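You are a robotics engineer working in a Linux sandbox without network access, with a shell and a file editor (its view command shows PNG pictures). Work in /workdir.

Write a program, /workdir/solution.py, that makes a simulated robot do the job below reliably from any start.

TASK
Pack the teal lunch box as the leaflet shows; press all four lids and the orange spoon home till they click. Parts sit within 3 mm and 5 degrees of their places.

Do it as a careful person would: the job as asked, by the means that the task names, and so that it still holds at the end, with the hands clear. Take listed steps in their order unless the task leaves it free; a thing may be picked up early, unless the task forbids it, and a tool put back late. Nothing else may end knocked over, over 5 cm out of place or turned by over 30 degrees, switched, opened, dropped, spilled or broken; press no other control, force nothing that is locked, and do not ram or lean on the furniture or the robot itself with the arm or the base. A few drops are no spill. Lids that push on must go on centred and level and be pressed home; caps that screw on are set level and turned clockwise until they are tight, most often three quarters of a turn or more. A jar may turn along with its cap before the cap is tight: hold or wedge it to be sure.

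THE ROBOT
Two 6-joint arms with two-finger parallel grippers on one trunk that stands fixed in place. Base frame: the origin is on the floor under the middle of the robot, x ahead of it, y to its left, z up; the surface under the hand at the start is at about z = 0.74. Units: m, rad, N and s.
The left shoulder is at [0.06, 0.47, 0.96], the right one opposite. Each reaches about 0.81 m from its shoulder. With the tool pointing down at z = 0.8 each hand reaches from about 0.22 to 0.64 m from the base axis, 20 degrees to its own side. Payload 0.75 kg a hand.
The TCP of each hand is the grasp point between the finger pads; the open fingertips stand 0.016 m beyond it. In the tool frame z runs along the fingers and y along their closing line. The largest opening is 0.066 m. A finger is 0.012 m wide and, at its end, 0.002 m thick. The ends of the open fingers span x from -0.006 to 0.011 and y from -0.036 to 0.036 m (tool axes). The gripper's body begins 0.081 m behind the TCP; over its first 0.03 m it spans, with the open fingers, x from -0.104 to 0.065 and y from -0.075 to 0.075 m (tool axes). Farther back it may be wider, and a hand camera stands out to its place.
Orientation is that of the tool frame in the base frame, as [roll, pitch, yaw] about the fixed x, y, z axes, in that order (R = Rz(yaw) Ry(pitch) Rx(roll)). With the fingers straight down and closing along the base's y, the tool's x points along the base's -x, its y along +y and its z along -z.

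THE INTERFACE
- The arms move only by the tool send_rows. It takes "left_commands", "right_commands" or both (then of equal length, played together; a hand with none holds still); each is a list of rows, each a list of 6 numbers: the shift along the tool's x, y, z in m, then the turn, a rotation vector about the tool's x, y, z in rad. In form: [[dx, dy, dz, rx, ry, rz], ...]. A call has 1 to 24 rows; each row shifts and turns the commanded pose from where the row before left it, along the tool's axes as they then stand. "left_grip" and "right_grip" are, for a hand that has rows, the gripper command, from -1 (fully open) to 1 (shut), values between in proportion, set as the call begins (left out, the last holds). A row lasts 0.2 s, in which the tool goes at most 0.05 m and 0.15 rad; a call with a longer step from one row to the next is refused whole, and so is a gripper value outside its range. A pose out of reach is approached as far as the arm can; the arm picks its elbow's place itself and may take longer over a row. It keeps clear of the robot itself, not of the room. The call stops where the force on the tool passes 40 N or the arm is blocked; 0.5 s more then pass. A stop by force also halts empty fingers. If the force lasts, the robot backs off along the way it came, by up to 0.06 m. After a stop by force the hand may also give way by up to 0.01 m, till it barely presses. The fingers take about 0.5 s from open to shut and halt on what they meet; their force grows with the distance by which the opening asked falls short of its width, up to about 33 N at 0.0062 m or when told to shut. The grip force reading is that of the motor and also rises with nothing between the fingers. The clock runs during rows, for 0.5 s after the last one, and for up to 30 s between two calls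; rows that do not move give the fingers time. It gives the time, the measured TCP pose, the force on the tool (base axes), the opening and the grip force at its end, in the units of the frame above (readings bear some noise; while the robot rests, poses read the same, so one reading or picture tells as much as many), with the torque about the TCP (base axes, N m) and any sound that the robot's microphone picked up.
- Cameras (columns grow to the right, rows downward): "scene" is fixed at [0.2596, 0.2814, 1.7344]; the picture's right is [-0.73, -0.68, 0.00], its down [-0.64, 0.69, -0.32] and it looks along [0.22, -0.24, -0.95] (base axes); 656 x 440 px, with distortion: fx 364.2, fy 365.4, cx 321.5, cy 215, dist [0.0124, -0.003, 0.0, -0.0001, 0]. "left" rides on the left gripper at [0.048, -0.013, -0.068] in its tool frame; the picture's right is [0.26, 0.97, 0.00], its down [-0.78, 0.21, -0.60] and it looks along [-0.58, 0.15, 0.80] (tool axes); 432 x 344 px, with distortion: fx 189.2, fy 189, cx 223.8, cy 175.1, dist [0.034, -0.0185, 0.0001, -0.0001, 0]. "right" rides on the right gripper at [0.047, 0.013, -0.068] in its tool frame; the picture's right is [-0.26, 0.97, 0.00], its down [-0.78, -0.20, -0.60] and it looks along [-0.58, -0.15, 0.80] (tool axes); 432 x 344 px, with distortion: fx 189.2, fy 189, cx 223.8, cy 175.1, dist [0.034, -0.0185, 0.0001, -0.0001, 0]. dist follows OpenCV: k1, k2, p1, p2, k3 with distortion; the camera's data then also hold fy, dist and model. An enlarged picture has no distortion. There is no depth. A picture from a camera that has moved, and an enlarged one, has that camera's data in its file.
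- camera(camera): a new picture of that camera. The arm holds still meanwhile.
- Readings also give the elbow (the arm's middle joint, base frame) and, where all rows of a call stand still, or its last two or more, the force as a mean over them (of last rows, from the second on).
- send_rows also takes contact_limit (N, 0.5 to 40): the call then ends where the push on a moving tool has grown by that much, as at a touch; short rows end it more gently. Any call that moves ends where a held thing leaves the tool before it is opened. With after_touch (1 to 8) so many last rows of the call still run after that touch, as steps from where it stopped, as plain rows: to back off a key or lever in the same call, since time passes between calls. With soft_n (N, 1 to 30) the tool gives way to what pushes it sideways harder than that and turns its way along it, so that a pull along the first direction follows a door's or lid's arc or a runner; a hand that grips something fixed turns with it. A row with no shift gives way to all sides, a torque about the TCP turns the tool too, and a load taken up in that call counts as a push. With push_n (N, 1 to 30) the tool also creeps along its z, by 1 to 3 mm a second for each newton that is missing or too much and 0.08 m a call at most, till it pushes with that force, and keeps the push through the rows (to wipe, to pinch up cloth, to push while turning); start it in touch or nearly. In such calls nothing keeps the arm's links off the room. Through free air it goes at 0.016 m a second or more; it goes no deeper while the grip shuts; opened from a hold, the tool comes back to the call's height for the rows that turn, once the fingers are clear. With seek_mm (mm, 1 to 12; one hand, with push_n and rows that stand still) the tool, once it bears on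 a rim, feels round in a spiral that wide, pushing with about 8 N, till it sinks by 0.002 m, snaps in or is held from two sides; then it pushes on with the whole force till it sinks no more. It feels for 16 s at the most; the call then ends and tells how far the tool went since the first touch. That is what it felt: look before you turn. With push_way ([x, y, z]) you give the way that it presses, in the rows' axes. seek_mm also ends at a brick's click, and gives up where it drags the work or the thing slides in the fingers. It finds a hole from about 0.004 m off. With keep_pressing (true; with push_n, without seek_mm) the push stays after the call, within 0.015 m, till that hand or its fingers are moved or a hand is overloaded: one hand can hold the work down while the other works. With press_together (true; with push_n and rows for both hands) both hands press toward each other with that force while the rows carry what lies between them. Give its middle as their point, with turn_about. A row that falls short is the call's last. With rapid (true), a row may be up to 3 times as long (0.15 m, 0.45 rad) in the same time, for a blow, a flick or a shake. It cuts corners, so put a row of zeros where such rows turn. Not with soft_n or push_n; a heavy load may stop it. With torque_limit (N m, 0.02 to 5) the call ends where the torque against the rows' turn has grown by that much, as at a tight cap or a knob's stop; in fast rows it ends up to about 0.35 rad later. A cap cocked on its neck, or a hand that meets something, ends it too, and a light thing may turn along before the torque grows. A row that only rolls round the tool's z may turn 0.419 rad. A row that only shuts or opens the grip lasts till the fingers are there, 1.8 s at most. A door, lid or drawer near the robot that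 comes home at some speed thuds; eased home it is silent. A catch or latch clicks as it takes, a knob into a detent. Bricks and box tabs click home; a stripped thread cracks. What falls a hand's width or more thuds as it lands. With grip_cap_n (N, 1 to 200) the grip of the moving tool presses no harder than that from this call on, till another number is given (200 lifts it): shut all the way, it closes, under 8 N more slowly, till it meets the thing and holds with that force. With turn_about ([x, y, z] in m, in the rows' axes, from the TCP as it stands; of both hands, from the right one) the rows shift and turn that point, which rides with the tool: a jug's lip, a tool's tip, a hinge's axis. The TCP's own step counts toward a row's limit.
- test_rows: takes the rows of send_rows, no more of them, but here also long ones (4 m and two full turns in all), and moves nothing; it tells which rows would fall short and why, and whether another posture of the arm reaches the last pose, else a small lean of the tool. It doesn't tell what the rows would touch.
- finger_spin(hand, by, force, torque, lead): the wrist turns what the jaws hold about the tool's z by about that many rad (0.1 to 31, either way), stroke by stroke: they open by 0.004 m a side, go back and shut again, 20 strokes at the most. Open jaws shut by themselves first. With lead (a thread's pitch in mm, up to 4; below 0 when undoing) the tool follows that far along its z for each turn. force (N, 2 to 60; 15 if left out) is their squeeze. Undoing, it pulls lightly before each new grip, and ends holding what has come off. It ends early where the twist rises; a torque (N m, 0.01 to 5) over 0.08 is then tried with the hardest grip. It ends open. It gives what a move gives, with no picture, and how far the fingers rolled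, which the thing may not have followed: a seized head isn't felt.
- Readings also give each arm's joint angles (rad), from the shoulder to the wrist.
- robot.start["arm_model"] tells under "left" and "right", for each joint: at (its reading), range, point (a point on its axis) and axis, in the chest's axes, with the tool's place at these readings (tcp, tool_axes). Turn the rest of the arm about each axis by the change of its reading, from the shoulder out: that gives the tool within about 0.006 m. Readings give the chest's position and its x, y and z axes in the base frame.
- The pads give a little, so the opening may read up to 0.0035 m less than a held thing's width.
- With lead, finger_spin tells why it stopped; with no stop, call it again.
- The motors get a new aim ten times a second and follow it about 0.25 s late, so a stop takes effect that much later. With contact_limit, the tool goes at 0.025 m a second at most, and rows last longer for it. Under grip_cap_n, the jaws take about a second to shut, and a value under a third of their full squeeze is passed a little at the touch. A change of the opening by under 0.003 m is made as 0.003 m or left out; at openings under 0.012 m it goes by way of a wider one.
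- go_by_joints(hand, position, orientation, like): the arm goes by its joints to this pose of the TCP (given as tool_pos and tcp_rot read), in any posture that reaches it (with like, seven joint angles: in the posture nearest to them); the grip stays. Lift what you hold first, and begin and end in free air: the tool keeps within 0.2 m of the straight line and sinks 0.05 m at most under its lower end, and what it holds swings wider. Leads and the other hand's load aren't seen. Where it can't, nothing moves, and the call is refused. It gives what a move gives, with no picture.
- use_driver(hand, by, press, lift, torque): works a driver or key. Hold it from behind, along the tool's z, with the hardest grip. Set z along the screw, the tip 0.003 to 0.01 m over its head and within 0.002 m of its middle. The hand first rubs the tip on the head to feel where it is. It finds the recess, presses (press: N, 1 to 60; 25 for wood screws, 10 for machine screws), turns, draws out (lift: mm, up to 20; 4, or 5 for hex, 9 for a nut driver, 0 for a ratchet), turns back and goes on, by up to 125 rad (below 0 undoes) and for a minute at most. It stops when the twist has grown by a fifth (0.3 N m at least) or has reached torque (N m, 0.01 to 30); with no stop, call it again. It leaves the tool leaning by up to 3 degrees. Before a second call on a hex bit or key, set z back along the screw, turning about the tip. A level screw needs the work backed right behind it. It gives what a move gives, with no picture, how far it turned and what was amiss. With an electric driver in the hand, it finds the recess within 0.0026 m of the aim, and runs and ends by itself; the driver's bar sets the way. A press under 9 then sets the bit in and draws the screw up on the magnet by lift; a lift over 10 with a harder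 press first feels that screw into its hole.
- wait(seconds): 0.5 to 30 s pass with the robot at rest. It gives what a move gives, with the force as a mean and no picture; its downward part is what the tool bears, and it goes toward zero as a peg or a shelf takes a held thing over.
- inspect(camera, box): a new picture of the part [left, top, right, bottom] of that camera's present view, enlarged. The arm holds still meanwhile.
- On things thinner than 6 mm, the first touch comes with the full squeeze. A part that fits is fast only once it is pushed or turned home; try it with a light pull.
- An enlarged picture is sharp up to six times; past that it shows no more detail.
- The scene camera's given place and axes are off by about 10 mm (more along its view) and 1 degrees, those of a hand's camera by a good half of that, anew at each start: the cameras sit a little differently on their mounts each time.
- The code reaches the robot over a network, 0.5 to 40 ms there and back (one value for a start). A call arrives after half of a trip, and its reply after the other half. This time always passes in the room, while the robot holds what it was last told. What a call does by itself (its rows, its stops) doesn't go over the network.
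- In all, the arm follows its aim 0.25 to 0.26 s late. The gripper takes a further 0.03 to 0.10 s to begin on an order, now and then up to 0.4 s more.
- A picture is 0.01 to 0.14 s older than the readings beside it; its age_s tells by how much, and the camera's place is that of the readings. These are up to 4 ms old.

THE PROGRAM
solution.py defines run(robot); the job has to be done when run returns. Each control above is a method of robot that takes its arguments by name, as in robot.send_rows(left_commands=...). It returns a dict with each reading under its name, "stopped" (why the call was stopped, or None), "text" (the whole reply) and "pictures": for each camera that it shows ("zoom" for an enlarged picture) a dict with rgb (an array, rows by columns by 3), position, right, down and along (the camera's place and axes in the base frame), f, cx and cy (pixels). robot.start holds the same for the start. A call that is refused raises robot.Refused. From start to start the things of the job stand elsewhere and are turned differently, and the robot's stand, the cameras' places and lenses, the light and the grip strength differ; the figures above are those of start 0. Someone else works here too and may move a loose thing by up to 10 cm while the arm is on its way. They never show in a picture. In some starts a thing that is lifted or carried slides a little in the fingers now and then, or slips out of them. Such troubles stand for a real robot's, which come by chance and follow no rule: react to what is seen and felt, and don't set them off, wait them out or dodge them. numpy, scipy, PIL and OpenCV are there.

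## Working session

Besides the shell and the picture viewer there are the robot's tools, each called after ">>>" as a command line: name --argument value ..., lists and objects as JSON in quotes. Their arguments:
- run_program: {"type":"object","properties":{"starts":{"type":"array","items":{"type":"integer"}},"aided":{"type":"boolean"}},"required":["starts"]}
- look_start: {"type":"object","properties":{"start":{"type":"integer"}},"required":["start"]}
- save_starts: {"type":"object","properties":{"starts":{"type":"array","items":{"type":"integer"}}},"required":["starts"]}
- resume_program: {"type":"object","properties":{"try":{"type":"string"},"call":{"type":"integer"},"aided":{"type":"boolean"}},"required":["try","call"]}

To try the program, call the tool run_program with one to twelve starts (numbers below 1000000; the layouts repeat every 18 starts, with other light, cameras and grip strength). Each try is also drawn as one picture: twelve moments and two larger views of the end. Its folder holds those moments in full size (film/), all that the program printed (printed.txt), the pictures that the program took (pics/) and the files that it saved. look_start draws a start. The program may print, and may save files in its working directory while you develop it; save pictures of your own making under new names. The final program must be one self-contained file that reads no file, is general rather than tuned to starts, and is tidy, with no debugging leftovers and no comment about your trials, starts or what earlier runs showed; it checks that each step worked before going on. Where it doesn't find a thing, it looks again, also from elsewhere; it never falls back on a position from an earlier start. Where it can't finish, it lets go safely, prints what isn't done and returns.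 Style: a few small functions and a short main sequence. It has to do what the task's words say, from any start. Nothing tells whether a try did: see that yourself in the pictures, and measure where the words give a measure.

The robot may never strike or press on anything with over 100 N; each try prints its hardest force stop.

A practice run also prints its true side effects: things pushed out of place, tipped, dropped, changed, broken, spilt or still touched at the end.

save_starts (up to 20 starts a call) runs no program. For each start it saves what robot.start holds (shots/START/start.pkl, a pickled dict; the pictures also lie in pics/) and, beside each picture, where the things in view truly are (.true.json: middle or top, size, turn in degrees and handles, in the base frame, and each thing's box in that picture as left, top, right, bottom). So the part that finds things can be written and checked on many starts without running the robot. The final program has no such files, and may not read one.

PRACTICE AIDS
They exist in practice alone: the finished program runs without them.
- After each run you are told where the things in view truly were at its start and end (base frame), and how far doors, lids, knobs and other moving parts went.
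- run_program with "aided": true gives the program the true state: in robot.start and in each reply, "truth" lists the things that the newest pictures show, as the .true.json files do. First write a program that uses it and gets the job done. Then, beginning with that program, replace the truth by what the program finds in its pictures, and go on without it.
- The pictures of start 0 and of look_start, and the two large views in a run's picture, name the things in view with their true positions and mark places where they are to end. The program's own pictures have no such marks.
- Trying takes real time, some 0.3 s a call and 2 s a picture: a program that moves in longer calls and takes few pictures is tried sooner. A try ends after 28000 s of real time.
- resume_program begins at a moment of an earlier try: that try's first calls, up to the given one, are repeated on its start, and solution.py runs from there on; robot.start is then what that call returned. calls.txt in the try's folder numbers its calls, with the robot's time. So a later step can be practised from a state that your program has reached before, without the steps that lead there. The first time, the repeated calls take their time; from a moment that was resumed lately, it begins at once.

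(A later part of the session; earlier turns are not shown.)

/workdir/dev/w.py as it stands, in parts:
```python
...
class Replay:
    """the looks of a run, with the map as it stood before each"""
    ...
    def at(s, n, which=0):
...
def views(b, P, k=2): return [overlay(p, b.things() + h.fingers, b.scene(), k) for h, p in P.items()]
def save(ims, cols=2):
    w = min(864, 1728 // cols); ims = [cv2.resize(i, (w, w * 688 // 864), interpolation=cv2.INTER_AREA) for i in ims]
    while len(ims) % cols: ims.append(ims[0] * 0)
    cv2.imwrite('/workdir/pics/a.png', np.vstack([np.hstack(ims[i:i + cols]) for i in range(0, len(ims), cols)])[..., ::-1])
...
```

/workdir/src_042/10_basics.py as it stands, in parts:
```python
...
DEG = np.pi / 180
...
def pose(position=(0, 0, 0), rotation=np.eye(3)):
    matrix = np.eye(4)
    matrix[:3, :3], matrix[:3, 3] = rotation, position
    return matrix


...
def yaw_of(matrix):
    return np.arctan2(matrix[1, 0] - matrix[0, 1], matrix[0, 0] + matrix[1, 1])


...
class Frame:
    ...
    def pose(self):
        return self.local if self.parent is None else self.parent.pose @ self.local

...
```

```bash
cd /workdir && cp -r src src_043 && for s in 148 149 150 151 152 153 154 155 156 157 158 159; do echo "=== $s"; grep -E "FAULT|TROUBLE|END|GIVEUP|choose_pinch ->|look_down ->|Error" runs/043_start$s/log.txt | grep -v "divider \[.*done" | cut -c1-190; done
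```

```text
=== 148
[265 439 619] TROUBLE short divider: the short divider did not go down on to its seat
[313 512 706] FAULT drop [-0.73 -0.43] -1.26121877750473
[320 525 726] TROUBLE foil burrito: slipped (made)
[332 539 741]   look_down -> (True, np.float64(0.83), 0, array([-52.31, -54.39,   4.  ,   0.  ,   0.  , 178.97])) cpu 0.5
[338 544 747] END foil burrito [1.07 0.   0.  ] done true [-53.09 -54.96  -7.  ] yaw -1 tilt [2, 2] map-true [0.75 0.57 0.4 ]
[350 566 768] FAULT drop [-2.84 -1.94] 1.3662164692007703
[357 579 785] TROUBLE foil burrito: slipped (made)
[369 592 799]   look_down -> (True, np.float64(0.68), 0, array([-53.79, -11.69,   4.  ,   0.  ,   0.  , 177.99])) cpu 0.5
[375 598 808] END foil burrito [2.19 0.   0.  ] done true [-53.88 -13.74  -7.  ] yaw 1 tilt [2, 2] map-true [0.09 0.85 0.4 ]
[388 620 826] FAULT offset [-4.39 -0.18] 0.0
[406 644 859] TROUBLE blue ice pack: the blue ice pack did not go down on to its seat
[448 709 932] END blue ice pack [0.5 0.  0. ] done true [ 21.94 -33.64  -3.  ] yaw 89 tilt [0] map-true [-0.22  1.12  0.9 ]
[460 730 953] FAULT offset [-3.18  3.33] 0.0
[491 778 1015] END mandarin [2.88 0.   0.  ]  true [ 72.99 -31.65  -7.  ] yaw 15 tilt [0] map-true [-0.18  0.75  0.9 ]
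[491 778 1016]   choose_pinch -> ('[ 72.81 -30.89  28.3 ] [-0.    0.   -0.21]', array([ 2.39, -1.61,  0.  ]), np.float64(56.4)) cpu 1.1
[526 845 1077] END mandarin [3.04 0.   0.  ]  true [ 78.16 -33.15  -7.  ] yaw 15 tilt [0] map-true [0.08 0.58 0.9 ]
[526 845 1078]   choose_pinch -> ('[ 78.24 -32.56  28.3 ] [-0.   0.  -0.1]', array([-3.04,  0.06,  0.  ]), np.float64(56.4)) cpu 1.0
[552 879 1114] END mandarin [0.6 0.  0. ] done true [ 74.74 -34.28  -7.  ] yaw 15 tilt [0] map-true [0.  1.4 0.9]
=== 149
[205 322 489] FAULT offset [1.08 6.63] -2.939705363666614
[228 360 548] END foil burrito [7.38 0.   0.  ]  true [-52.17 -47.92  -7.  ] yaw -3 tilt [2, 2] map-true [0.21 0.7  0.4 ]
[228 360 548]   choose_pinch -> ('[-51.9  -45.94  28.48] [ -0.   -21.    -2.96]', array([-1.3 , -7.08,  0.  ]), np.float64(40.1)) cpu 0.2
[255 400 592] END foil burrito [1.16 0.   0.  ] done true [-53.05 -54.93  -7.  ] yaw -2 tilt [2, 2] map-true [0.15 0.91 0.4 ]
[267 420 615] FAULT drop [ 1.59 -2.84] -2.0720138326915185
[274 434 636] TROUBLE foil burrito: slipped (made)
[286 450 654]   look_down -> (True, np.float64(0.69), 0, array([-52.45, -11.81,   4.  ,   0.  ,   0.  , 176.02])) cpu 0.5
[292 458 664] END foil burrito [1.07 0.   0.  ] done true [-52.75 -14.92  -7.  ] yaw -2 tilt [2, 2] map-true [0.54 4.38 0.4 ]
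[307 483 684] FAULT offset [-4.92 -0.13] 0.0
[336 526 745] END blue ice pack [4.33 0.   0.  ]  true [ 22.64 -36.61  -3.  ] yaw -91 tilt [0] map-true [-0.75 -0.21  0.9 ]
[336 526 745]   choose_pinch -> ('[ 21.88 -39.43  47.59] [-12.     0.    89.65]', array([0.12, 4.32, 0.  ]), np.float64(21.3)) cpu 0.2
[362 565 785] END blue ice pack [2.24 0.   0.  ] done true [ 23.62 -35.59  -3.  ] yaw -91 tilt [0] map-true [-0.44  1.24  0.9 ]
[374 586 805] FAULT offset [ 4.71 -2.62] 0.0
[422 662 895] END mandarin [6.54 0.   0.  ]  true [ 79.67 -37.62  -7.  ] yaw 72 tilt [0] map-true [-0.31  0.06  0.9 ]
[422 662 896]   choose_pinch -> ('[ 81.05 -38.54  31.85] [-24.     0.   -30.14]', array([-4.16,  5.06,  0.  ]), np.float64(54.7)) cpu 1.0
[450 705 931] END mandarin [0.61 0.   0.  ] done true [ 74.6 -33.7  -7. ] yaw 73 tilt [0] map-true [0.2  0.74 0.9 ]
=== 150
[47 73 107] TROUBLE long divider: the teal lunch box is not where it was
[229 367 537] TROUBLE foil burrito: the foil burrito lay against something, and has to be laid flat first
[268 438 635] FAULT offset [-2.51  6.3 ] -0.01740436181912486
[289 471 682] END foil burrito [7.69 0.   0.  ]  true [-55.19 -46.97  -7.  ] yaw 0 tilt [2, 2] map-true [-0.21  0.04  0.4 ]
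[289 471 682]   choose_pinch -> ('[-55.4  -45.65  28.48] [ -0.  -21.    0.1]', array([ 2.2 , -7.37,  0.  ]), np.float64(40.1)) cpu 0.2
[315 510 724] END foil burrito [2.21 0.   0.  ] done true [-52.   -57.92  -7.  ] yaw 0 tilt [2, 2] map-true [-0.18  1.65  0.4 ]
[326 530 743] FAULT offset [-2.16 -2.51] -0.45792040280175833
[353 585 812] END foil burrito [2.6 0.  0. ]  true [-54.76 -13.96  -7.  ] yaw 0 tilt [2, 2] map-true [0.46 0.81 0.4 ]
[353 585 812]   choose_pinch -> ('[-54.3  -14.5   31.08] [-0.   14.    0.03]', array([1.1 , 2.35, 0.  ]), np.float64(35.9)) cpu 0.2
[380 623 853] END foil burrito [1.74 0.   0.  ] done true [-51.8  -11.91  -7.  ] yaw 1 tilt [2, 2] map-true [0.2  0.69 0.4 ]
[392 643 870] FAULT offset [ 3.02 -1.19] 0.0
[433 702 934] END blue ice pack [ 3.75 -0.    0.  ]  true [ 22.5  -28.61  -3.  ] yaw 90 tilt [0] map-true [-0.24 -0.18  0.9 ]
[433 702 934]   choose_pinch -> ('[ 22.23 -31.4   47.59] [-12.     0.    89.22]', array([-0.23, -3.71,  0.  ]), np.float64(27.3)) cpu 0.2
[447 734 960] TROUBLE blue ice pack: the fingers did not get down to the teal lunch box
[456 747 974] END blue ice pack [3.99 0.   0.  ]  true [ 22.5  -28.61  -3.  ] yaw 90 tilt [0] map-true [-0.35  0.09  0.9 ]
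[456 747 975]   choose_pinch -> ('[ 22.13 -31.14  47.59] [-12.     0.    89.55]', array([-0.13, -3.98,  0.  ]), np.float64(27.3)) cpu 0.2
[469 775 997] TROUBLE blue ice pack: the fingers did not get down to the teal lunch box
[478 789 1012] END blue ice pack [3.89 0.   0.  ]  true [ 22.5  -28.61  -3.  ] yaw 90 tilt [0] map-true [-0.16 -0.02  0.9 ]
[478 789 1012]   choose_pinch -> ('[ 22.34 -31.25  47.59] [-12.     0.    89.75]', array([-0.34, -3.87,  0.  ]), np.float64(21.3)) cpu 0.2
[506 837 1063] END blue ice pack [1.92 0.   0.  ] done true [ 20.61 -34.65  -3.  ] yaw 90 tilt [0] map-true [0.37 0.58 0.9 ]
[520 862 1087] FAULT offset [-4.69  1.43] 0.0
[525 871 1099] TROUBLE mandarin: its place can't be reached as it is held
    if s.time > s.limit: raise TimeoutError
TimeoutError
=== 151
[74 130 168] TROUBLE long divider: the fingers did not get down to the long divider
[213 355 532] FAULT offset [-1.89  5.1 ] 1.71400551482872
[237 398 595] END foil burrito [7.33 0.   0.  ]  true [-57.42 -48.18  -7.  ] yaw 2 tilt [2, 2] map-true [0.86 0.33 0.4 ]
[237 398 595]   choose_pinch -> ('[-57.6  -46.5   29.71] [ -12.     21.   -178.47]', array([ 3.4 , -6.42,  0.  ]), np.float64(39.4)) cpu 0.2
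[267 446 646] END foil burrito [ 2.96 -0.    0.  ]  true [-53.22 -57.58  -7.  ] yaw 1 tilt [2, 2] map-true [-0.13  0.37  0.4 ]
[267 446 646]   choose_pinch -> ('[-53.85 -53.68  33.8 ] [ -24.     21.   -179.17]', array([ 0.2 ,  2.92, -0.  ]), np.float64(36.5)) cpu 0.2
[293 485 689] END foil burrito [ 2.45 -0.    0.  ]  true [-54.22 -57.49  -7.  ] yaw 0 tilt [2, 2] map-true [1.02 0.75 0.4 ]
[293 485 689]   choose_pinch -> ('[-53.66 -53.21  33.8 ] [ -24.     21.   -179.87]', array([ 0.01,  2.45, -0.  ]), np.float64(36.5)) cpu 0.2
[325 546 741] END foil burrito [2.76 0.   0.  ]  true [-55.3 -58.4  -7. ] yaw 0 tilt [2, 2] map-true [1.76 1.38 0.4 ]
[325 546 742]   choose_pinch -> ('[-54.03 -53.49  33.8 ] [ -24.     21.   -179.55]', array([0.37, 2.73, 0.  ]), np.float64(36.5)) cpu 0.2
[354 594 785] END foil burrito [3.19 0.   0.  ]  true [-55.3 -58.4  -7. ] yaw 0 tilt [2, 1] map-true [1.43 0.99 0.4 ]
[354 594 785] TROUBLE foil burrito: the foil burrito does not go home
[362 602 794] END foil burrito [4.38 0.   0.  ]  true [-55.3 -58.4  -7. ] yaw 0 tilt [2, 1] map-true [-0.38  0.49  0.4 ]
[362 602 794]   choose_pinch -> ('[-56.15 -54.37  33.8 ] [ -24.     21.   -179.86]', array([2.49, 3.61, 0.  ]), np.float64(34.5)) cpu 0.2
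[376 626 817] TROUBLE foil burrito: the left arm fell short: stopped in row 4 (left hand): the held thing left the tool; the commanded pose is now the measured one
[384 636 829] END foil burrito [ 4.47 -0.    0.  ]  true [-57.31 -57.32  -7.  ] yaw 0 tilt [2, 2] map-true [ 1.57 -0.65  0.4 ]
[384 636 830]   choose_pinch -> ('[-56.19 -54.44  33.8 ] [-24.    21.   179.98]', array([ 2.53,  3.68, -0.  ]), np.float64(34.5)) cpu 0.2
[415 692 875] END foil burrito [3.3 0.  0. ]  true [-57.31 -57.32  -7.  ] yaw 0 tilt [2, 2] map-true [2.09 0.42 0.4 ]
[415 692 876]   choose_pinch -> ('[-55.67 -53.37  33.8 ] [-24.    21.   179.86]', array([2.01, 2.61, 0.  ]), np.float64(36.5)) cpu 0.2
[440 730 911] END foil burrito [3.62 0.   0.  ]  true [-58.3  -57.22  -7.  ] yaw 0 tilt [2, 2] map-true [2.76 0.16 0.4 ]
[440 730 911]   choose_pinch -> ('[-56.   -53.52  33.8 ] [-24.    21.   179.96]', array([2.34, 2.76, 0.  ]), np.float64(36.5)) cpu 0.2
[463 765 944] END foil burrito [3.9 0.  0. ]  true [-58.3  -57.22  -7.  ] yaw 0 tilt [2, 2] map-true [2.43 0.07 0.4 ]
[463 765 944]   choose_pinch -> ('[-56.33 -53.61  33.8 ] [ -24.     21.   -179.88]', array([2.67, 2.85, 0.  ]), np.float64(36.5)) cpu 0.2
[483 811 976] TROUBLE foil burrito: the left arm fell short: stopped in row 4 (left hand): the held thing left the tool; the commanded pose is now the measured one
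[491 820 987] END foil burrito [5.58 0.   0.  ]  true [-59.4  -58.11  -7.  ] yaw 0 tilt [2, 2] map-true [1.93 0.21 0.4 ]
[491 820 987]   choose_pinch -> ('[-57.92 -54.37  33.8 ] [ -24.     21.   -179.99]', array([4.27, 3.6 , 0.  ]), np.float64(34.5)) cpu 0.2
[517 863 1027] END foil burrito [4.16 0.   0.  ]  true [-58.4  -58.21  -7.  ] yaw 0 tilt [2, 2] map-true [2.36 0.9  0.4 ]
[517 863 1027]   choose_pinch -> ('[-56.53 -53.79  33.8 ] [ -24.     21.   -179.62]', array([2.87, 3.02, 0.  ]), np.float64(36.5)) cpu 0.2
[531 888 1050] TROUBLE foil burrito: the left arm fell short: stopped in row 4 (left hand): the held thing left the tool; the commanded pose is now the measured one
[539 898 1063] END foil burrito [5.79 0.   0.  ]  true [-58.4  -58.21  -7.  ] yaw 0 tilt [2, 2] map-true [0.76 0.21 0.4 ]
[539 898 1063]   choose_pinch -> ('[-58.11 -54.47  33.8 ] [ -24.    21.  -179.9]', array([4.45, 3.71, 0.  ]), np.float64(34.5)) cpu 0.2
[554 923 1089] TROUBLE foil burrito: the left arm fell short: stopped in row 5 (left hand): the held thing left the tool; the commanded pose is now the measured one
[562 932 1102] END foil burrito [ 5.72 -0.    0.  ]  true [-58.4  -58.21  -7.  ] yaw 0 tilt [2, 2] map-true [0.76 0.33 0.4 ]
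[562 932 1102]   choose_pinch -> ('[-58.12 -54.35  33.8 ] [ -24.    21.  -179.8]', array([ 4.46,  3.59, -0.  ]), np.float64(34.5)) cpu 0.2
    if s.time > s.limit: raise TimeoutError
TimeoutError
=== 152
[219 371 535] FAULT offset [-2.73  5.  ] -1.0973918951239592
[242 410 593] END foil burrito [4.77 0.   0.  ]  true [-54.6  -50.43  -7.  ] yaw 179 tilt [2, 2] map-true [0.42 0.77 0.4 ]
[242 410 594]   choose_pinch -> ('[-54.16 -48.38  28.48] [ -0.   -21.    -0.92]', array([ 0.96, -4.64,  0.  ]), np.float64(40.1)) cpu 0.2
[271 456 641] END foil burrito [1.69 0.   0.  ] done true [-54.04 -55.5   -7.  ] yaw 178 tilt [2, 2] map-true [ 0.84 -0.21  0.4 ]
[282 476 662] TROUBLE foil burrito: the foil burrito lay against something, and has to be laid flat first
[316 528 729] FAULT offset [ 0.84 -2.83] -0.9303771321760762
[344 582 803] END foil burrito [3.86 0.   0.  ]  true [-51.47 -14.57  -7.  ] yaw 179 tilt [2, 2] map-true [-0.58  0.15  0.4 ]
[344 582 803]   choose_pinch -> ('[-52.08 -16.43  32.97] [-0.   14.   -1.11]', array([-1.12,  3.62,  0.  ]), np.float64(34.4)) cpu 0.2
[377 643 855] END foil burrito [1.34 0.   0.  ] done true [-51.2  -11.58  -7.  ] yaw 179 tilt [2, 2] map-true [-0.68  0.78  0.4 ]
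[389 663 871] FAULT offset [-4.72  0.51] 0.0
[408 696 914] TROUBLE blue ice pack: the blue ice pack did not go down on to its seat
[436 735 958] END blue ice pack [0.88 0.   0.  ] done true [ 23.2  -33.15  -3.  ] yaw 89 tilt [0] map-true [-0.38  0.56  0.9 ]
[449 758 978] FAULT offset [-4.36  0.77] 0.0
[479 801 1028] END mandarin [2.8 0.  0. ]  true [ 72.36 -33.43  -7.  ] yaw 18 tilt [0] map-true [0.06 0.61 0.9 ]
[479 801 1031]   choose_pinch -> ('[ 73.54 -33.15  29.82] [-12.     0.   -15.88]', array([2.78, 0.35, 0.  ]), np.float64(56.2)) cpu 1.3
[506 839 1072] END mandarin [1.51 0.   0.  ] done true [ 76.43 -32.79  -7.  ] yaw 18 tilt [0] map-true [0.28 0.29 0.9 ]
=== 153
[207 355 519] TROUBLE foil burrito: the foil burrito lay against something, and has to be laid flat first
[243 416 611] FAULT offset [-1.72  6.11] 2.3620754429710438
[265 451 664] END foil burrito [6.11 0.   0.  ]  true [-54.72 -48.94  -7.  ] yaw 2 tilt [2, 2] map-true [0.85 0.61 0.4 ]
[265 451 664]   choose_pinch -> ('[-53.91 -47.04  28.48] [ -0.   -21.     1.89]', array([ 0.71, -5.98,  0.  ]), np.float64(40.1)) cpu 0.2
[292 490 705] END foil burrito [2.05 0.   0.  ] done true [-51.17 -56.71  -7.  ] yaw -0 tilt [2, 2] map-true [-1.16  0.6   0.4 ]
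[304 510 726] FAULT offset [-0.92 -4.32] -2.691393359556397
[328 554 793] END foil burrito [4.7 0.  0. ]  true [-53.03 -15.74  -7.  ] yaw -2 tilt [2, 2] map-true [-0.53  0.4   0.4 ]
[328 554 793]   choose_pinch -> ('[-53.61 -16.66  34.68] [ -0.    -7.   177.96]', array([0.41, 4.54, 0.  ]), np.float64(34.4)) cpu 0.2
[342 582 816] TROUBLE foil burrito: the left arm fell short: stopped in row 2 (left hand): the held thing left the tool; the commanded pose is now the measured one
[351 597 836] END foil burrito [3.11 0.   0.  ]  true [-52.17 -13.67  -7.  ] yaw -2 tilt [2, 2] map-true [-0.2   0.05  0.4 ]
[351 597 836]   choose_pinch -> ('[-51.87 -15.26  32.2 ] [-12.    14.    -1.77]', array([-0.77,  2.84,  0.  ]), np.float64(37.9)) cpu 0.2
[377 634 870] END foil burrito [1.46 0.   0.  ] done true [-50.46  -9.54  -7.  ] yaw -1 tilt [2, 1] map-true [-1.61 -0.38  0.4 ]
[389 654 888] FAULT offset [-3.06 -0.76] 0.0
[417 690 935] END blue ice pack [2.66 0.   0.  ]  true [ 23.53 -35.44  -3.  ] yaw 89 tilt [0] map-true [-0.04  0.75  0.9 ]
[417 690 935]   choose_pinch -> ('[ 23.48 -37.31  47.59] [-12.    0.   89.7]', array([-1.48,  2.2 ,  0.  ]), np.float64(27.3)) cpu 0.2
[443 730 970] END blue ice pack [2.41 0.   0.  ]  true [ 23.46 -34.45  -3.  ] yaw 89 tilt [0] map-true [0.44 0.54 0.9 ]
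[443 730 971]   choose_pinch -> ('[ 23.86 -36.52  47.59] [-12.     0.    89.23]', array([-1.86,  1.41,  0.  ]), np.float64(27.3)) cpu 0.2
[469 770 1003] END blue ice pack [2.14 0.   0.  ] done true [ 23.46 -34.45  -3.  ] yaw 89 tilt [0] map-true [0.13 0.62 0.9 ]
[481 792 1022] FAULT offset [4.56 1.86] 0.0
[518 854 1102] END mandarin [3.68 0.   0.  ]  true [ 78.4  -31.61  -7.  ] yaw 20 tilt [0] map-true [0.16 0.63 0.9 ]
[518 854 1103]   choose_pinch -> ('[ 79.72 -30.97  29.82] [-12.     0.     0.34]', array([-3.35, -1.53,  0.  ]), np.float64(56.2)) cpu 1.1
[544 890 1141] END mandarin [1.48 0.   0.  ] done true [ 75.21 -33.57  -7.  ] yaw 21 tilt [0] map-true [-0.2 -0.4  0.9]
=== 154
[210 334 512] FAULT offset [1.64 5.63] 0.16008328069814137
[232 373 573] END foil burrito [9.09 0.   0.  ]  true [-50.65 -46.26  -7.  ] yaw -1 tilt [2, 2] map-true [0.07 0.65 0.4 ]
[232 373 574]   choose_pinch -> ('[-50.52 -43.16  35.7 ] [-24.    14.   179.33]', array([-2.65, -8.69,  0.  ]), np.float64(32.8)) cpu 0.2
[246 397 599] TROUBLE foil burrito: the left arm fell short: stopped in row 7 (left hand): the held thing left the tool; the commanded pose is now the measured one
[254 408 612] END foil burrito [9.27 0.   0.  ]  true [-50.65 -46.26  -7.  ] yaw -1 tilt [2, 2] map-true [0.16 0.82 0.4 ]
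< truncated lines 146-156 >
...] yaw -1 tilt [2, 2] map-true [-1.3  -0.91  0.4 ]
[391 632 831]   choose_pinch -> ('[-52.99 -47.68  35.7 ] [-24.    14.   179.08]', array([-0.19, -4.17,  0.  ]), np.float64(32.8)) cpu 0.2
[410 671 859] TROUBLE foil burrito: the left arm fell short: stopped in row 8 (left hand): the held thing left the tool; the commanded pose is now the measured one
[418 682 869] END foil burrito [5.71 0.   0.  ]  true [-51.71 -48.22  -7.  ] yaw -1 tilt [2, 2] map-true [-0.54 -0.47  0.4 ]
[418 682 869]   choose_pinch -> ('[-53.89 -46.56  31.41] [-24.  21. 179.]', array([-0.99, -5.63,  0.  ]), np.float64(37.0)) cpu 0.2
[446 726 911] END foil burrito [2.08 0.   0.  ] done true [-53.03 -57.18  -7.  ] yaw 0 tilt [2, 2] map-true [-0.29  0.84  0.4 ]
[461 758 936] FAULT offset [-0.37 -3.13] -1.139897535790482
[487 807 997] END foil burrito [ 4.19 -0.    0.  ]  true [-52.56 -15.17  -7.  ] yaw -1 tilt [2, 1] map-true [0.19 0.32 0.4 ]
[487 807 998]   choose_pinch -> ('[-51.83 -16.61  37.34] [-24.    -7.   178.84]', array([-0.79,  4.07,  0.  ]), np.float64(34.2)) cpu 0.2
[514 852 1043] END foil burrito [ 3.29 -0.    0.  ]  true [-52.56 -15.17  -7.  ] yaw -1 tilt [2, 1] map-true [0.03 1.18 0.4 ]
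[514 852 1043]   choose_pinch -> ('[-52.7  -16.06  34.1 ] [-12.   -14.   179.27]', array([-0.64,  3.19,  0.  ]), np.float64(33.7)) cpu 0.2
[541 896 1092] END foil burrito [ 1.43 -0.    0.  ] done true [-53.46 -12.14  -7.  ] yaw 0 tilt [2, 2] map-true [ 0.67 -0.03  0.4 ]
[553 915 1113] FAULT offset [3.07 0.39] 0.0
[578 950 1161] END blue ice pack [ 2.63 -0.    0.  ]  true [ 21.97 -29.79  -3.  ] yaw 90 tilt [0] map-true [-0.23 -0.1   0.9 ]
    if s.time > s.limit: raise TimeoutError
TimeoutError
=== 155
[207 346 500] FAULT drop [-1.41  0.91] -1.0446973123828278
[214 361 519] TROUBLE foil burrito: slipped (made)
[226 376 540]   look_down -> (True, np.float64(0.96), 0, array([-56.83, -54.15,   4.  ,   0.  ,   0.  , 178.94])) cpu 0.9
[232 381 549] END foil burrito [ 3.64 -0.    0.  ]  true [-57.15 -54.03  -7.  ] yaw 179 tilt [2, 2] map-true [0.38 0.   0.4 ]
[232 381 549]   choose_pinch -> ('[-56.74 -52.74  28.48] [ -0.   -21.    -1.14]', array([ 3.54, -0.27,  0.  ]), np.float64(40.1)) cpu 0.2
[269 454 616] END foil burrito [1.3 0.  0. ] done true [-55.12 -54.96  -7.  ] yaw 178 tilt [2, 2] map-true [ 1.35 -0.31  0.4 ]
[280 474 636] FAULT drop [-2.07 -2.07] -0.9805665023104931
[282 480 643] TROUBLE foil burrito: the left arm fell short: stopped in row 15 (left hand): the held thing left the tool; the commanded pose is now the measured one
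[294 496 658]   look_down -> (False, np.float64(0.54), 0, array([-48.86,  15.27,  91.4 ,  -0.02,   0.16,  -9.48])) cpu 0.5
[364 625 803] TROUBLE foil burrito: no grip reaches both the thing and its place
[391 661 839] END foil burrito [36.47  0.    0.  ]  true [-55.03 -55.29  -7.  ] yaw 178 tilt [2, 2] map-true [33.96 61.73  0.4 ]
[391 661 839]   choose_pinch -> ('[-21.64   4.82  32.2 ] [-12.   -14.   179.52]', array([-32.12, -17.25,   0.  ]), np.float64(37.9)) cpu 0.2
[426 724 892] END foil burrito [0. 0. 0.]  true [-52.46 -55.79  -7.  ] yaw 179 tilt [2, 2] map-true [-0.74 44.99  0.4 ]
[426 724 892] TROUBLE foil burrito: the foil burrito is not where it was
[438 740 910]   look_down -> (False, np.float64(0.53), 0, array([-53.2, -10.8,   4.3,   0. ,  -0. ,  -0. ])) cpu 0.9
[462 789 950] TROUBLE foil burrito: the fingers did not close on the foil burrito as they should
[475 809 970]   look_down -> (False, np.float64(0.52), 0, array([78.38,  4.28,  4.  ,  0.  ,  0.  , -8.62])) cpu 0.5
[503 861 1017] TROUBLE foil burrito: the fingers did not close on the foil burrito as they should
[515 877 1038]   look_down -> (True, np.float64(0.62), 0, array([-40.84,   2.18,   4.  ,   0.  ,   0.  ,   0.14])) cpu 0.5
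[521 884 1049] END foil burrito [17.51  0.    0.  ]  true [-52.6  -56.87  -7.  ] yaw 179 tilt [2, 2] map-true [11.76 58.47  0.4 ]
[521 884 1050]   choose_pinch -> ('[-41.63  -0.41  33.92] [-24.   -14.   179.84]', array([-12.36, -12.4 ,   0.  ]), np.float64(36.9)) cpu 0.2
[546 924 1094] END foil burrito [ 0. -0.  0.]  true [-52.31 -54.78  -7.  ] yaw 178 tilt [2, 2] map-true [-0.89 43.98  0.4 ]
[546 924 1094] TROUBLE foil burrito: the foil burrito is not where it was
[558 940 1112]   look_down -> (False, np.float64(0.51), 0, array([-53.76, -10.77,   4.3 ,  -0.  ,  -0.  ,  -0.08])) cpu 0.4
    if s.time > s.limit: raise TimeoutError
TimeoutError
=== 156
[211 356 526] TROUBLE foil burrito: the foil burrito lay against something, and has to be laid flat first
[257 448 651] FAULT offset [1.35 4.54] -0.5948440490742571
[278 481 698] END foil burrito [5.02 0.   0.  ]  true [-51. -50.  -7.] yaw 180 tilt [2, 2] map-true [-0.19  0.29  0.4 ]
[278 481 699]   choose_pinch -> ('[-51.19 -48.42  28.48] [ -0.   -21.     0.28]', array([-2.01, -4.59,  0.  ]), np.float64(40.1)) cpu 0.2
[306 523 737] END foil burrito [1.85 0.   0.  ] done true [-53. -57.  -7.] yaw 179 tilt [2, 2] map-true [-0.07  0.87  0.4 ]
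[318 545 758] FAULT drop [-2.15  0.86] -2.3514402315896077
[326 562 781] TROUBLE foil burrito: slipped (made)
[338 578 799]   look_down -> (True, np.float64(0.78), 0, array([-53.58,  -8.87,   4.  ,   0.  ,   0.  , 178.15])) cpu 0.5
[344 584 808] END foil burrito [2.31 0.   0.  ]  true [-54.  -9.  -7.] yaw -2 tilt [2, 2] map-true [0.41 0.15 0.4 ]
[344 584 809]   choose_pinch -> ('[-53.67 -10.85  32.97] [-0.   14.   -2.04]', array([ 0.47, -1.95,  0.  ]), np.float64(36.4)) cpu 0.2
[368 624 849] END foil burrito [ 1.39 -0.    0.  ] done true [-52.  -9.  -7.] yaw 0 tilt [2, 2] map-true [-0.38 -0.68  0.4 ]
[381 646 868] FAULT offset [ 3.46 -0.5 ] 0.0
[422 707 941] END blue ice pack [3.96 0.   0.  ]  true [ 23. -29.  -3.] yaw 90 tilt [0] map-true [-0.13  0.36  0.9 ]
[422 707 941]   choose_pinch -> ('[ 22.87 -28.64  46.3 ] [-0.   0.  89.7]', array([-0.87, -3.86,  0.  ]), np.float64(28.0)) cpu 0.2
[447 745 976] END blue ice pack [4.03 0.   0.  ]  true [ 24. -28.  -3.] yaw 89 tilt [0] map-true [-0.59 -0.79  0.9 ]
[447 745 976]   choose_pinch -> ('[ 23.41 -28.79  46.3 ] [-0.    0.   88.83]', array([-1.41, -3.71,  0.  ]), np.float64(28.0)) cpu 0.2
[472 783 1013] END blue ice pack [4.4 0.  0. ]  true [ 25. -28.  -3.] yaw 90 tilt [0] map-true [-0.84 -0.68  0.9 ]
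[472 783 1013]   choose_pinch -> ('[ 24.16 -28.68  46.3 ] [-0.    0.   89.49]', array([-2.16, -3.82,  0.  ]), np.float64(28.0)) cpu 0.2
[496 824 1059] END blue ice pack [4.3 0.  0. ]  true [ 26. -29.  -3.] yaw 90 tilt [0] map-true [-1.01 -0.43  0.9 ]
[496 824 1059]   choose_pinch -> ('[ 24.99 -29.43  46.3 ] [-0.    0.   90.51]', array([-2.99, -3.07,  0.  ]), np.float64(28.0)) cpu 0.2
[522 867 1105] END blue ice pack [5.31 0.   0.  ]  true [ 27. -29.  -3.] yaw 89 tilt [0] map-true [-1.14  0.14  0.9 ]
[522 867 1105] TROUBLE blue ice pack: the blue ice pack does not go home
[530 876 1117] END blue ice pack [5.58 0.   0.  ]  true [ 27. -29.  -3.] yaw 89 tilt [0] map-true [-0.78  0.14  0.9 ]
[530 876 1117]   choose_pinch -> ('[ 26.22 -28.86  46.3 ] [-0.    0.   89.75]', array([-4.22, -3.64,  0.  ]), np.float64(28.0)) cpu 0.2
[554 914 1159] END blue ice pack [ 4.81 -0.    0.  ]  true [ 25.5  -28.56  -3.  ] yaw 92 tilt [0] map-true [-0.32 -0.53  0.9 ]
[554 914 1159]   choose_pinch -> ('[ 25.18 -29.09  46.3 ] [-0.    0.   92.03]', array([-3.18, -3.41,  0.  ]), np.float64(28.0)) cpu 0.2
    if s.time > s.limit: raise TimeoutError
TimeoutError
=== 157
[53 81 114] TROUBLE long divider: the teal lunch box is not where it was
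[244 400 566] FAULT offset [0.89 5.97] 2.047391245396896
[268 442 623] END foil burrito [6.89 0.   0.  ]  true [-51.55 -47.37  -7.  ] yaw 2 tilt [2, 2] map-true [ 0.05 -0.33  0.4 ]
[268 442 623]   choose_pinch -> ('[-51.53 -46.41  28.48] [ -0.   -21.     1.72]', array([-1.67, -6.6 ,  0.  ]), np.float64(40.1)) cpu 0.2
[296 488 666] END foil burrito [1.81 0.   0.  ] done true [-54.02 -56.25  -7.  ] yaw 1 tilt [2, 2] map-true [0.42 0.23 0.4 ]
[307 508 685] FAULT offset [-2.97 -4.62] 0.05538602026335626
[331 558 747] END foil burrito [5.25 0.   0.  ]  true [-54.87 -15.15  -7.  ] yaw -1 tilt [2, 2] map-true [-0.73 -0.3   0.4 ]
[331 558 747]   choose_pinch -> ('[-55.62 -17.46  32.97] [-0.   14.   -0.76]', array([2.42, 4.65, 0.  ]), np.float64(34.4)) cpu 0.2
[357 599 790] END foil burrito [4.11 0.   0.  ]  true [-52.87 -15.25  -7.  ] yaw 0 tilt [2, 2] map-true [0.07 0.37 0.4 ]
[357 599 790]   choose_pinch -> ('[-52.65 -17.    34.09] [-12.    14.     0.37]', array([-0.41,  4.08,  0.  ]), np.float64(35.9)) cpu 0.2
[383 640 830] END foil burrito [0.16 0.   0.  ] done true [-51.77 -13.31  -7.  ] yaw -1 tilt [2, 2] map-true [-1.27  2.51  0.4 ]
[395 660 846] FAULT offset [-3.31 -0.8 ] 0.0
[422 696 885] END blue ice pack [4.11 0.   0.  ]  true [ 23.08 -37.26  -3.  ] yaw -90 tilt [0] map-true [-0.21  0.75  0.9 ]
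[422 696 886]   choose_pinch -> ('[ 22.87 -36.51  46.3 ] [-0.    0.   89.57]', array([-0.87,  4.01,  0.  ]), np.float64(28.0)) cpu 0.2
[448 736 923] END blue ice pack [1.88 0.   0.  ] done true [ 23.94 -30.85  -3.  ] yaw -90 tilt [0] map-true [-0.62 -0.33  0.9 ]
[459 756 939] FAULT offset [5.56 0.21] 0.0
[492 804 998] END mandarin [5.85 0.   0.  ]  true [ 79.94 -31.81  -7.  ] yaw 10 tilt [0] map-true [ 1.11 -0.59  0.9 ]
[492 804 999]   choose_pinch -> ('[ 82.17 -32.71  29.82] [-12.     0.   -15.67]', array([-5.85, -0.09,  0.  ]), np.float64(56.2)) cpu 0.9
[522 852 1047] END mandarin [0.48 0.   0.  ] done true [ 73.94 -31.6   -7.  ] yaw 10 tilt [0] map-true [ 0.85 -0.64  0.9 ]
=== 158
[197 318 491] TROUBLE foil burrito: the foil burrito is not where it was
[222 356 532] FAULT offset [-1.47  3.08] 2.6953674469457467
[254 417 621] END foil burrito [ 5.89 -0.    0.  ]  true [-56. -50.  -7.] yaw 3 tilt [2, 2] map-true [0.6  0.92 0.4 ]
[254 417 621]   choose_pinch -> ('[-55.5  -46.63  35.7 ] [ -24.    14.  -177.2]', array([ 2.32, -5.22,  0.  ]), np.float64(32.8)) cpu 0.2
[270 446 649] TROUBLE foil burrito: the left arm fell short: stopped in row 5 (left hand): the held thing left the tool; the commanded pose is now the measured one
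[278 458 662] END foil burrito [5.72 0.   0.  ]  true [-56. -50.  -7.] yaw 3 tilt [2, 2] map-true [0.62 0.78 0.4 ]
[278 458 662]   choose_pinch -> ('[-55.47 -46.77  35.7 ] [ -24.     14.   -177.42]', array([ 2.29, -5.08,  0.  ]), np.float64(32.8)) cpu 0.2
[293 483 686] TROUBLE foil burrito: the left arm fell short: stopped in row 5 (left hand): the held thing left the tool; the commanded pose is now the measured one
[301 494 699] END foil burrito [4.12 0.   0.  ]  true [-55. -51.  -7.] yaw 3 tilt [2, 2] map-true [0.04 0.21 0.4 ]
[301 494 700]   choose_pinch -> ('[-55.03 -48.34  35.7 ] [ -24.     14.   -177.84]', array([ 1.85, -3.51,  0.  ]), np.float64(32.8)) cpu 0.2
[321 538 736] TROUBLE foil burrito: the left arm fell short: stopped in row 7 (left hand): the held thing left the tool; the commanded pose is now the measured one
[329 550 751] END foil burrito [3.93 0.   0.  ]  true [-55. -51.  -7.] yaw 2 tilt [2, 2] map-true [0.19 0.08 0.4 ]
[329 550 751]   choose_pinch -> ('[-54.88 -48.47  35.7 ] [ -24.     14.   -177.94]', array([ 1.7 , -3.38,  0.  ]), np.float64(32.8)) cpu 0.2
[347 586 778] TROUBLE foil burrito: the left arm fell short: stopped in row 5 (left hand): the held thing left the tool; the commanded pose is now the measured one
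[355 598 793] END foil burrito [ 2.69 -0.    0.  ] done true [-54. -52.  -7.] yaw 2 tilt [2, 2] map-true [-0.49 -0.22  0.4 ]
[371 631 819] FAULT offset [-2.11 -3.48] 2.8612836560721298
[400 687 892] END foil burrito [3.82 0.   0.  ]  true [-54. -15.  -7.] yaw -177 tilt [2, 2] map-true [0.36 0.71 0.4 ]
[400 687 892]   choose_pinch -> ('[-53.45 -15.48  35.8 ] [ -12.     -7.   -177.42]', array([0.39, 3.48, 0.  ]), np.float64(31.9)) cpu 0.2
[414 712 912] TROUBLE foil burrito: the left arm fell short: stopped in row 1 (left hand): the held thing left the tool; the commanded pose is now the measured one
[422 722 923] END foil burrito [ 3.03 -0.    0.  ]  true [-55. -13.  -7.] yaw -177 tilt [2, 2] map-true [ 0.85 -0.36  0.4 ]
[422 722 923]   choose_pinch -> ('[-53.97 -14.55  35.8 ] [ -12.     -7.   -177.73]', array([0.9 , 2.55, 0.  ]), np.float64(32.9)) cpu 0.2
[452 779 971] END foil burrito [ 1. -0.  0.] done true [-55. -10.  -7.] yaw -180 tilt [2, 2] map-true [ 0.82 -0.64  0.4 ]
[464 799 988] FAULT offset [4.14 0.03] 0.0
[496 850 1054] END blue ice pack [3.89 0.   0.  ]  true [ 23. -28.  -3.] yaw 89 tilt [0] map-true [-0.13 -0.75  0.9 ]
[496 850 1054]   choose_pinch -> ('[ 22.83 -31.37  47.59] [-12.  -0.  89.]', array([-0.83, -3.75,  0.  ]), np.float64(21.3)) cpu 0.2
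[526 902 1106] END blue ice pack [1.41 0.   0.  ] done true [ 22. -33.  -3.] yaw 89 tilt [0] map-true [-0.   -0.84  0.9 ]
[540 928 1131] FAULT offset [ 2.08 -3.75] 0.0
[540 928 1131] TROUBLE mandarin: its place can't be reached as it is held
    if s.time > s.limit: raise TimeoutError
TimeoutError
=== 159
[209 334 498] TROUBLE foil burrito: the foil burrito lay against something, and has to be laid flat first
[254 414 614] TROUBLE foil burrito: the left arm fell short: stopped in row 10 (left hand): the held thing left the tool; the commanded pose is now the measured one
[279 458 662] FAULT offset [-0.34  5.58] -0.27141525780197284
[301 495 714] END foil burrito [ 6.04 -0.    0.  ]  true [-52.86 -47.82  -7.  ] yaw 179 tilt [2, 2] map-true [ 0.05 -0.45  0.4 ]
[301 495 714]   choose_pinch -> ('[-54.47 -46.16  31.41] [-24.    21.   179.59]', array([-0.41, -6.04, -0.  ]), np.float64(37.0)) cpu 0.2
[329 538 757] END foil burrito [2.16 0.   0.  ] done true [-53.73 -56.02  -7.  ] yaw -178 tilt [2, 2] map-true [ 0.17 -0.09  0.4 ]
[341 559 775] FAULT offset [-0.11 -3.25] -1.1185183284508502
[364 605 831] END foil burrito [ 5.96 -0.    0.  ]  true [-52.22 -16.43  -7.  ] yaw -2 tilt [2, 2] map-true [ 0.24 -0.05  0.4 ]
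[364 605 832]   choose_pinch -> ('[-51.89 -17.68  35.8 ] [-12.    -7.   177.68]', array([-1.17,  5.69,  0.  ]), np.float64(32.9)) cpu 0.2
[392 648 874] END foil burrito [ 0.85 -0.    0.  ] done true [-52.5  -14.45  -7.  ] yaw -2 tilt [2, 2] map-true [0.03 3.53 0.4 ]
[404 668 892] FAULT offset [4.64 1.01] 0.0
[432 710 944] END blue ice pack [4.57 0.   0.  ]  true [ 20.16 -28.47  -3.  ] yaw 90 tilt [0] map-true [0.8  0.43 0.9 ]
[432 710 944]   choose_pinch -> ('[ 20.96 -30.66  47.59] [-12.    0.   90.1]', array([ 1.04, -4.45,  0.  ]), np.float64(21.3)) cpu 0.2
[458 750 983] END blue ice pack [0.59 0.   0.  ] done true [ 21.71 -32.29  -3.  ] yaw 90 tilt [0] map-true [-0.25 -0.21  0.9 ]
[470 771 1002] FAULT offset [2.88 4.49] 0.0
[498 810 1054] END mandarin [ 6.03 -0.    0.  ]  true [ 78.57 -27.33  -7.  ] yaw -145 tilt [0] map-true [-0.22 -0.03  0.9 ]
[498 810 1055]   choose_pinch -> ('[ 78.35 -27.36  28.3 ] [   0.      0.   -149.64]', array([-3.15, -5.14,  0.  ]), np.float64(53.4)) cpu 1.0
[524 848 1092] END mandarin [0.68 0.   0.  ] done true [ 74.31 -32.98  -7.  ] yaw -144 tilt [0] map-true [0.21 0.38 0.9 ]
```

```bash
cd /workdir && ./lg 043_start155 268 440 -q | cut -c1-230 | head -120
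```

```text
269 END foil burrito [1.3 0 0] done true [-55.1 -55 -7] yaw 178 tilt [2, 2] map-true [1.4 -0.3 0.4]
269 choose_stand -> (array([358.3, 9.4]), -2, None) cpu 0.4
269 fetch foil burrito
269 choose_grip -> ('[0 0 18] [0 0 0]', '.] [0 0 0]') cpu 0
278 lower True [0 0.5 0.7 -0.5 -0.4 0.1]
280 FAULT drop [-2.1 -2.1] -1
281 !! {'stopped': 'stopped in row 15 (left hand): the held thing left the tool; the commanded pose is now the measured one', 'stopped in row 15 (left hand)': 'the held thing left the tool; the commanded pose is now the measured o
282 TROUBLE foil burrito: the left arm fell short: stopped in row 15 (left hand): the held thing left the tool; the commanded pose is now the measured one
284 take_stock
290 find_again foil burrito
290 look_down foil burrito
294 look_down -> (False, np.float64(0.5), 0, array([-48.9, 15.3, 91.4 , 0, 0.2, -9.5])) cpu 0.5
301 choose_stand -> (array([357.1, 10]), -2, ('right', '[-112.5 -40 48] [0 0 90]', array([369.1, 58]), -2)) cpu 0.4
314 lower True [0.1 0.3 -0.1 0.5 0.1 -0.2]
321 find_again teal lunch box
324 choose_stand -> (array([372.9, 51.3]), -5, ('right', '[-75 -77.5 48] [0 0 0]', array([396.9, 3.3]), 73)) cpu 0.5
333 lower True [0.5 0.9 -0.2 0.2 -0.4 -0.1]
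342 find_again teal lunch box
345 choose_stand -> (array([400.6, 5.3]), 71, ('right', '[-35 77.5 48] [0 0 0]', array([340.6, 45.3]), 83)) cpu 0.7
354 lower True [-0.8 0 -0.2 0.2 -0.1 0.3]
361 find_again teal lunch box
364 fetch foil burrito
364 TROUBLE foil burrito: no grip reaches both the thing and its place
366 take_stock
372 find_again foil burrito
391 END foil burrito [36.5 0 0] true [-55 -55.3 -7] yaw 178 tilt [2, 2] map-true [34 61.7 0.4]
391 nudge foil burrito
391 choose_pinch foil burrito
391 choose_pinch -> ('[-21.6 4.8 32.2] [-12 -14 179.5]', array([-32.1, -17.2, 0]), np.float64(37.9)) cpu 0.2
411 lower True [-0.2 -0.5 -0.1 0 0.2 0.2]
420 lower True [1.7 0.6 0.5 -0.3 0.1 0.1]
426 END foil burrito [0 0 0] true [-52.5 -55.8 -7] yaw 179 tilt [2, 2] map-true [-0.7 45 0.4]
426 TROUBLE foil burrito: the foil burrito is not where it was
428 take_stock
434 find_again foil burrito
434 look_down foil burrito
438 look_down -> (False, np.float64(0.5), 0, array([-53.2, -10.8, 4.3, 0 , 0 , 0])) cpu 0.9
```

View /workdir/runs/043_start155/film.png

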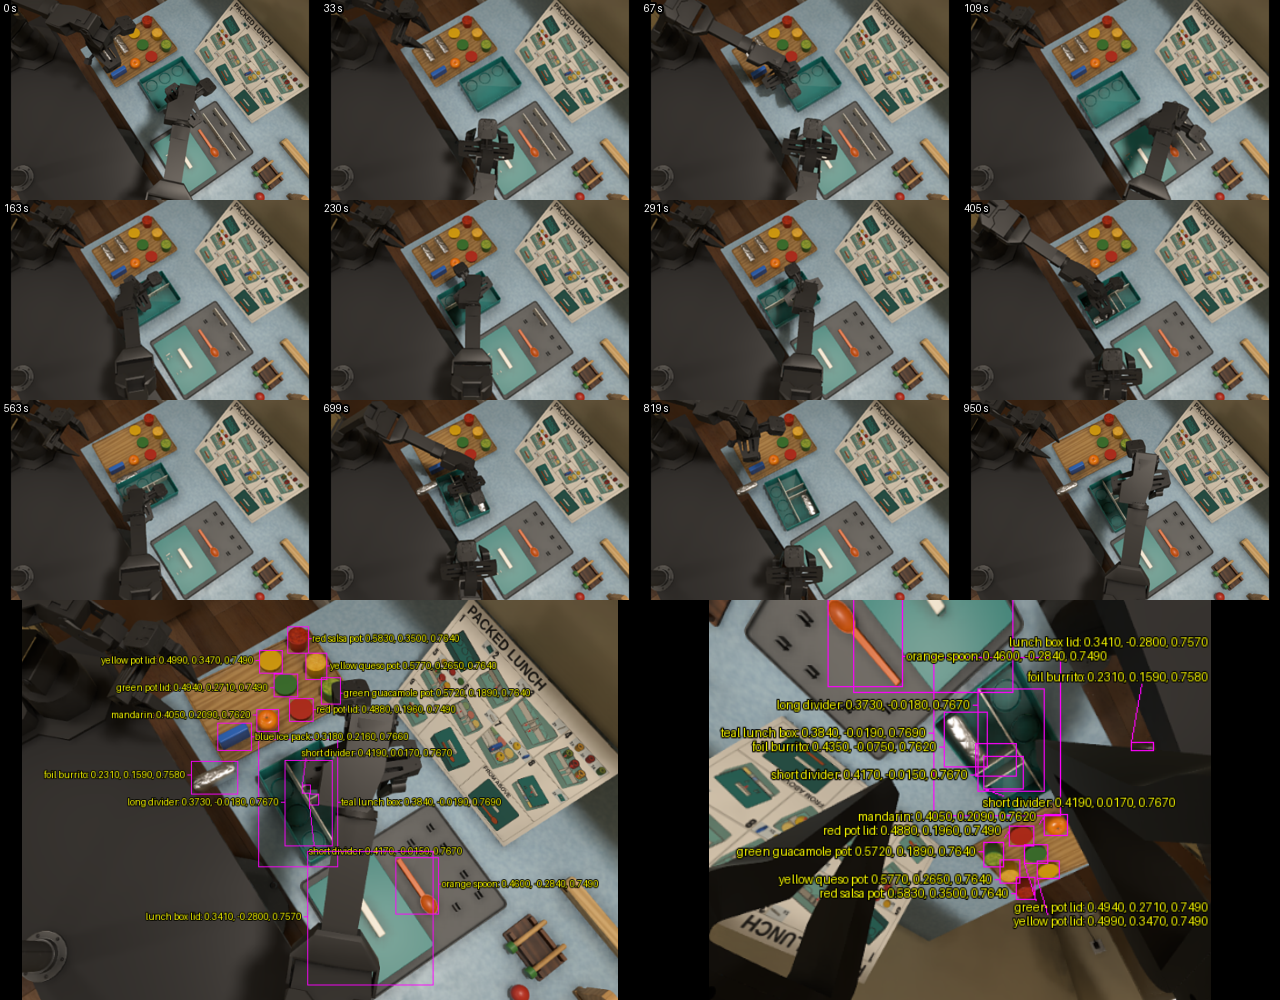

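```bash
cd /workdir && ./p <<'EOF'
from w import *
R = Replay('043_start155')
for i in list(range(279, 303)) + [321, 342, 361]:
    nm, kw, r, _ = R.L[i]; T = r.get('truth') or []
    print(i+1, nm, kw.get('camera',''), len(kw.get('left_commands',[])), r.get('left_tool_pos'), [(x['centre'], x['yaw'], x.get('tilt')) for x in T if x['name'] in('foil burrito',)], [(x['centre'], x['yaw']) for x in T if x['name']=='teal lunch box'], r.get('heard'))
print([x[0] for x in R.S if 280<x[0]<305])
ims=[]
for n in [x[0] for x in R.S if 289<x[0]<302]:
    b, jobs, P, f, l = R.at(n, -1)
    ims += views(b, P)
    print(n, jobs[10].thing.found, jobs[10].thing.pose[:3,3], yaw_of(jobs[10].thing.pose)/DEG)
save(ims, 2)
EOF
```

```text
280 send_rows  10 [0.3995, 0.3047, 0.803] [([0.399, 0.306, 0.787], -90.0, 1), ([0.301, -0.046, 0.762], 176.0, 2)] [([0.358, 0.007, 0.769], -2.0)] None
281 send_rows  22 [0.3111, 0.0259, 0.8641] [([0.327, 0.112, 0.758], -12.0, 2), ([0.301, -0.046, 0.762], 176.0, 2)] [([0.358, 0.007, 0.769], -2.0)] None
282 go_by_joints  0 [0.3111, 0.0247, 0.8643] [([0.327, 0.112, 0.758], -12.0, 2), ([0.301, -0.046, 0.762], 176.0, 2)] [([0.358, 0.007, 0.769], -2.0)] None
283 send_rows  3 [0.3115, 0.0252, 0.8642] [([0.327, 0.112, 0.758], -12.0, 2), ([0.301, -0.046, 0.762], 176.0, 2)] [([0.358, 0.007, 0.769], -2.0)] None
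284 send_rows  8 [0.3109, 0.0268, 0.8968] [([0.327, 0.112, 0.758], -12.0, 2), ([0.301, -0.046, 0.762], 176.0, 2)] [([0.358, 0.007, 0.769], -2.0)] None
285 send_rows  18 [0.232, 0.2296, 1.0293] [([0.327, 0.112, 0.758], -12.0, 2), ([0.301, -0.046, 0.762], 176.0, 2)] [([0.358, 0.007, 0.769], -2.0)] None
286 go_by_joints  0 [0.2315, 0.2292, 1.0295] [([0.327, 0.112, 0.758], -12.0, 2), ([0.301, -0.046, 0.762], 176.0, 2)] [([0.358, 0.007, 0.769], -2.0)] None
287 inspect left 0 None [([0.327, 0.112, 0.758], -12.0, 2), ([0.301, -0.046, 0.762], 176.0, 2)] [([0.358, 0.007, 0.769], -2.0)] None
288 inspect scene 0 None [([0.327, 0.112, 0.758], -12.0, 2), ([0.301, -0.046, 0.762], 176.0, 2)] [([0.358, 0.007, 0.769], -2.0)] None
289 inspect scene 0 None [([0.327, 0.112, 0.758], -12.0, 2), ([0.301, -0.046, 0.762], 176.0, 2)] [([0.358, 0.007, 0.769], -2.0)] None
290 inspect scene 0 None [([0.327, 0.112, 0.758], -12.0, 2), ([0.301, -0.046, 0.762], 176.0, 2)] [([0.358, 0.007, 0.769], -2.0)] None
291 send_rows  3 [0.2332, 0.2297, 1.031] [([0.327, 0.112, 0.758], -12.0, 2), ([0.301, -0.046, 0.762], 176.0, 2)] [([0.358, 0.007, 0.769], -2.0)] None
292 send_rows  17 [0.3253, 0.0227, 0.9051] [([0.327, 0.112, 0.758], -12.0, 2), ([0.301, -0.046, 0.762], 176.0, 2)] [([0.358, 0.007, 0.769], -2.0)] None
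293 go_by_joints  0 [0.3256, 0.0231, 0.9052] [([0.327, 0.112, 0.758], -12.0, 2), ([0.301, -0.046, 0.762], 176.0, 2)] [([0.358, 0.007, 0.769], -2.0)] None
294 inspect left 0 None [([0.327, 0.112, 0.758], -12.0, 2), ([0.301, -0.046, 0.762], 176.0, 2)] [([0.358, 0.007, 0.769], -2.0)] None
295 send_rows  17 [0.232, 0.2313, 1.031] [([0.327, 0.112, 0.758], -12.0, 2), ([0.301, -0.046, 0.762], 176.0, 2)] [([0.358, 0.007, 0.769], -2.0)] None
296 go_by_joints  0 [0.2318, 0.231, 1.0319] [([0.327, 0.112, 0.758], -12.0, 2), ([0.301, -0.046, 0.762], 176.0, 2)] [([0.358, 0.007, 0.769], -2.0)] None
297 inspect left 0 None [([0.327, 0.112, 0.758], -12.0, 2), ([0.301, -0.046, 0.762], 176.0, 2)] [([0.358, 0.007, 0.769], -2.0)] None
298 send_rows  3 [0.2317, 0.2309, 1.0321] [([0.327, 0.112, 0.758], -12.0, 2), ([0.301, -0.046, 0.762], 176.0, 2)] [([0.358, 0.007, 0.769], -2.0)] None
299 send_rows  12 [0.2373, 0.185, 1.1735] [([0.327, 0.112, 0.758], -12.0, 2), ([0.301, -0.046, 0.762], 176.0, 2)] [([0.358, 0.007, 0.769], -2.0)] None
300 go_by_joints  0 [0.2374, 0.1849, 1.1736] [([0.327, 0.112, 0.758], -12.0, 2), ([0.301, -0.046, 0.762], 176.0, 2)] [([0.358, 0.007, 0.769], -2.0)] None
301 inspect left 0 None [([0.327, 0.112, 0.758], -12.0, 2), ([0.301, -0.046, 0.762], 176.0, 2)] [([0.358, 0.007, 0.769], -2.0)] None
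302 send_rows  12 [0.2292, 0.2311, 1.031] [([0.327, 0.112, 0.758], -12.0, 2), ([0.301, -0.046, 0.762], 176.0, 2)] [([0.358, 0.007, 0.769], -2.0)] None
303 go_by_joints  0 [0.2295, 0.2315, 1.0308] [([0.327, 0.112, 0.758], -12.0, 2), ([0.301, -0.046, 0.762], 176.0, 2)] [([0.358, 0.007, 0.769], -2.0)] None
322 send_rows  0 [0.2295, 0.2316, 1.0316] [([0.332, 0.15, 0.758], -4.0, 2), ([0.315, -0.002, 0.762], 174.0, 2)] [([0.374, 0.048, 0.769], -5.0)] None
343 send_rows  0 [0.2293, 0.2317, 1.032] [([0.316, 0.152, 0.758], -4.0, 2), ([0.436, -0.067, 0.762], -111.0, 2)] [([0.402, 0.002, 0.769], 71.0)] None
362 send_rows  0 [0.2293, 0.2317, 1.032] [([0.231, 0.159, 0.758], -5.0, 2), ([0.391, -0.025, 0.762], -101.0, 2)] [([0.345, 0.038, 0.769], 81.0)] None
[287, 288, 289, 290, 294, 297, 301, 304]
290 False [0.31 0.03 0.83] -11.708839219977351
294 False [0.31 0.03 0.83] -11.708839219977351
297 False [0.31 0.03 0.83] -11.708839219977351
301 False [0.31 0.03 0.83] -11.708839219977351
```

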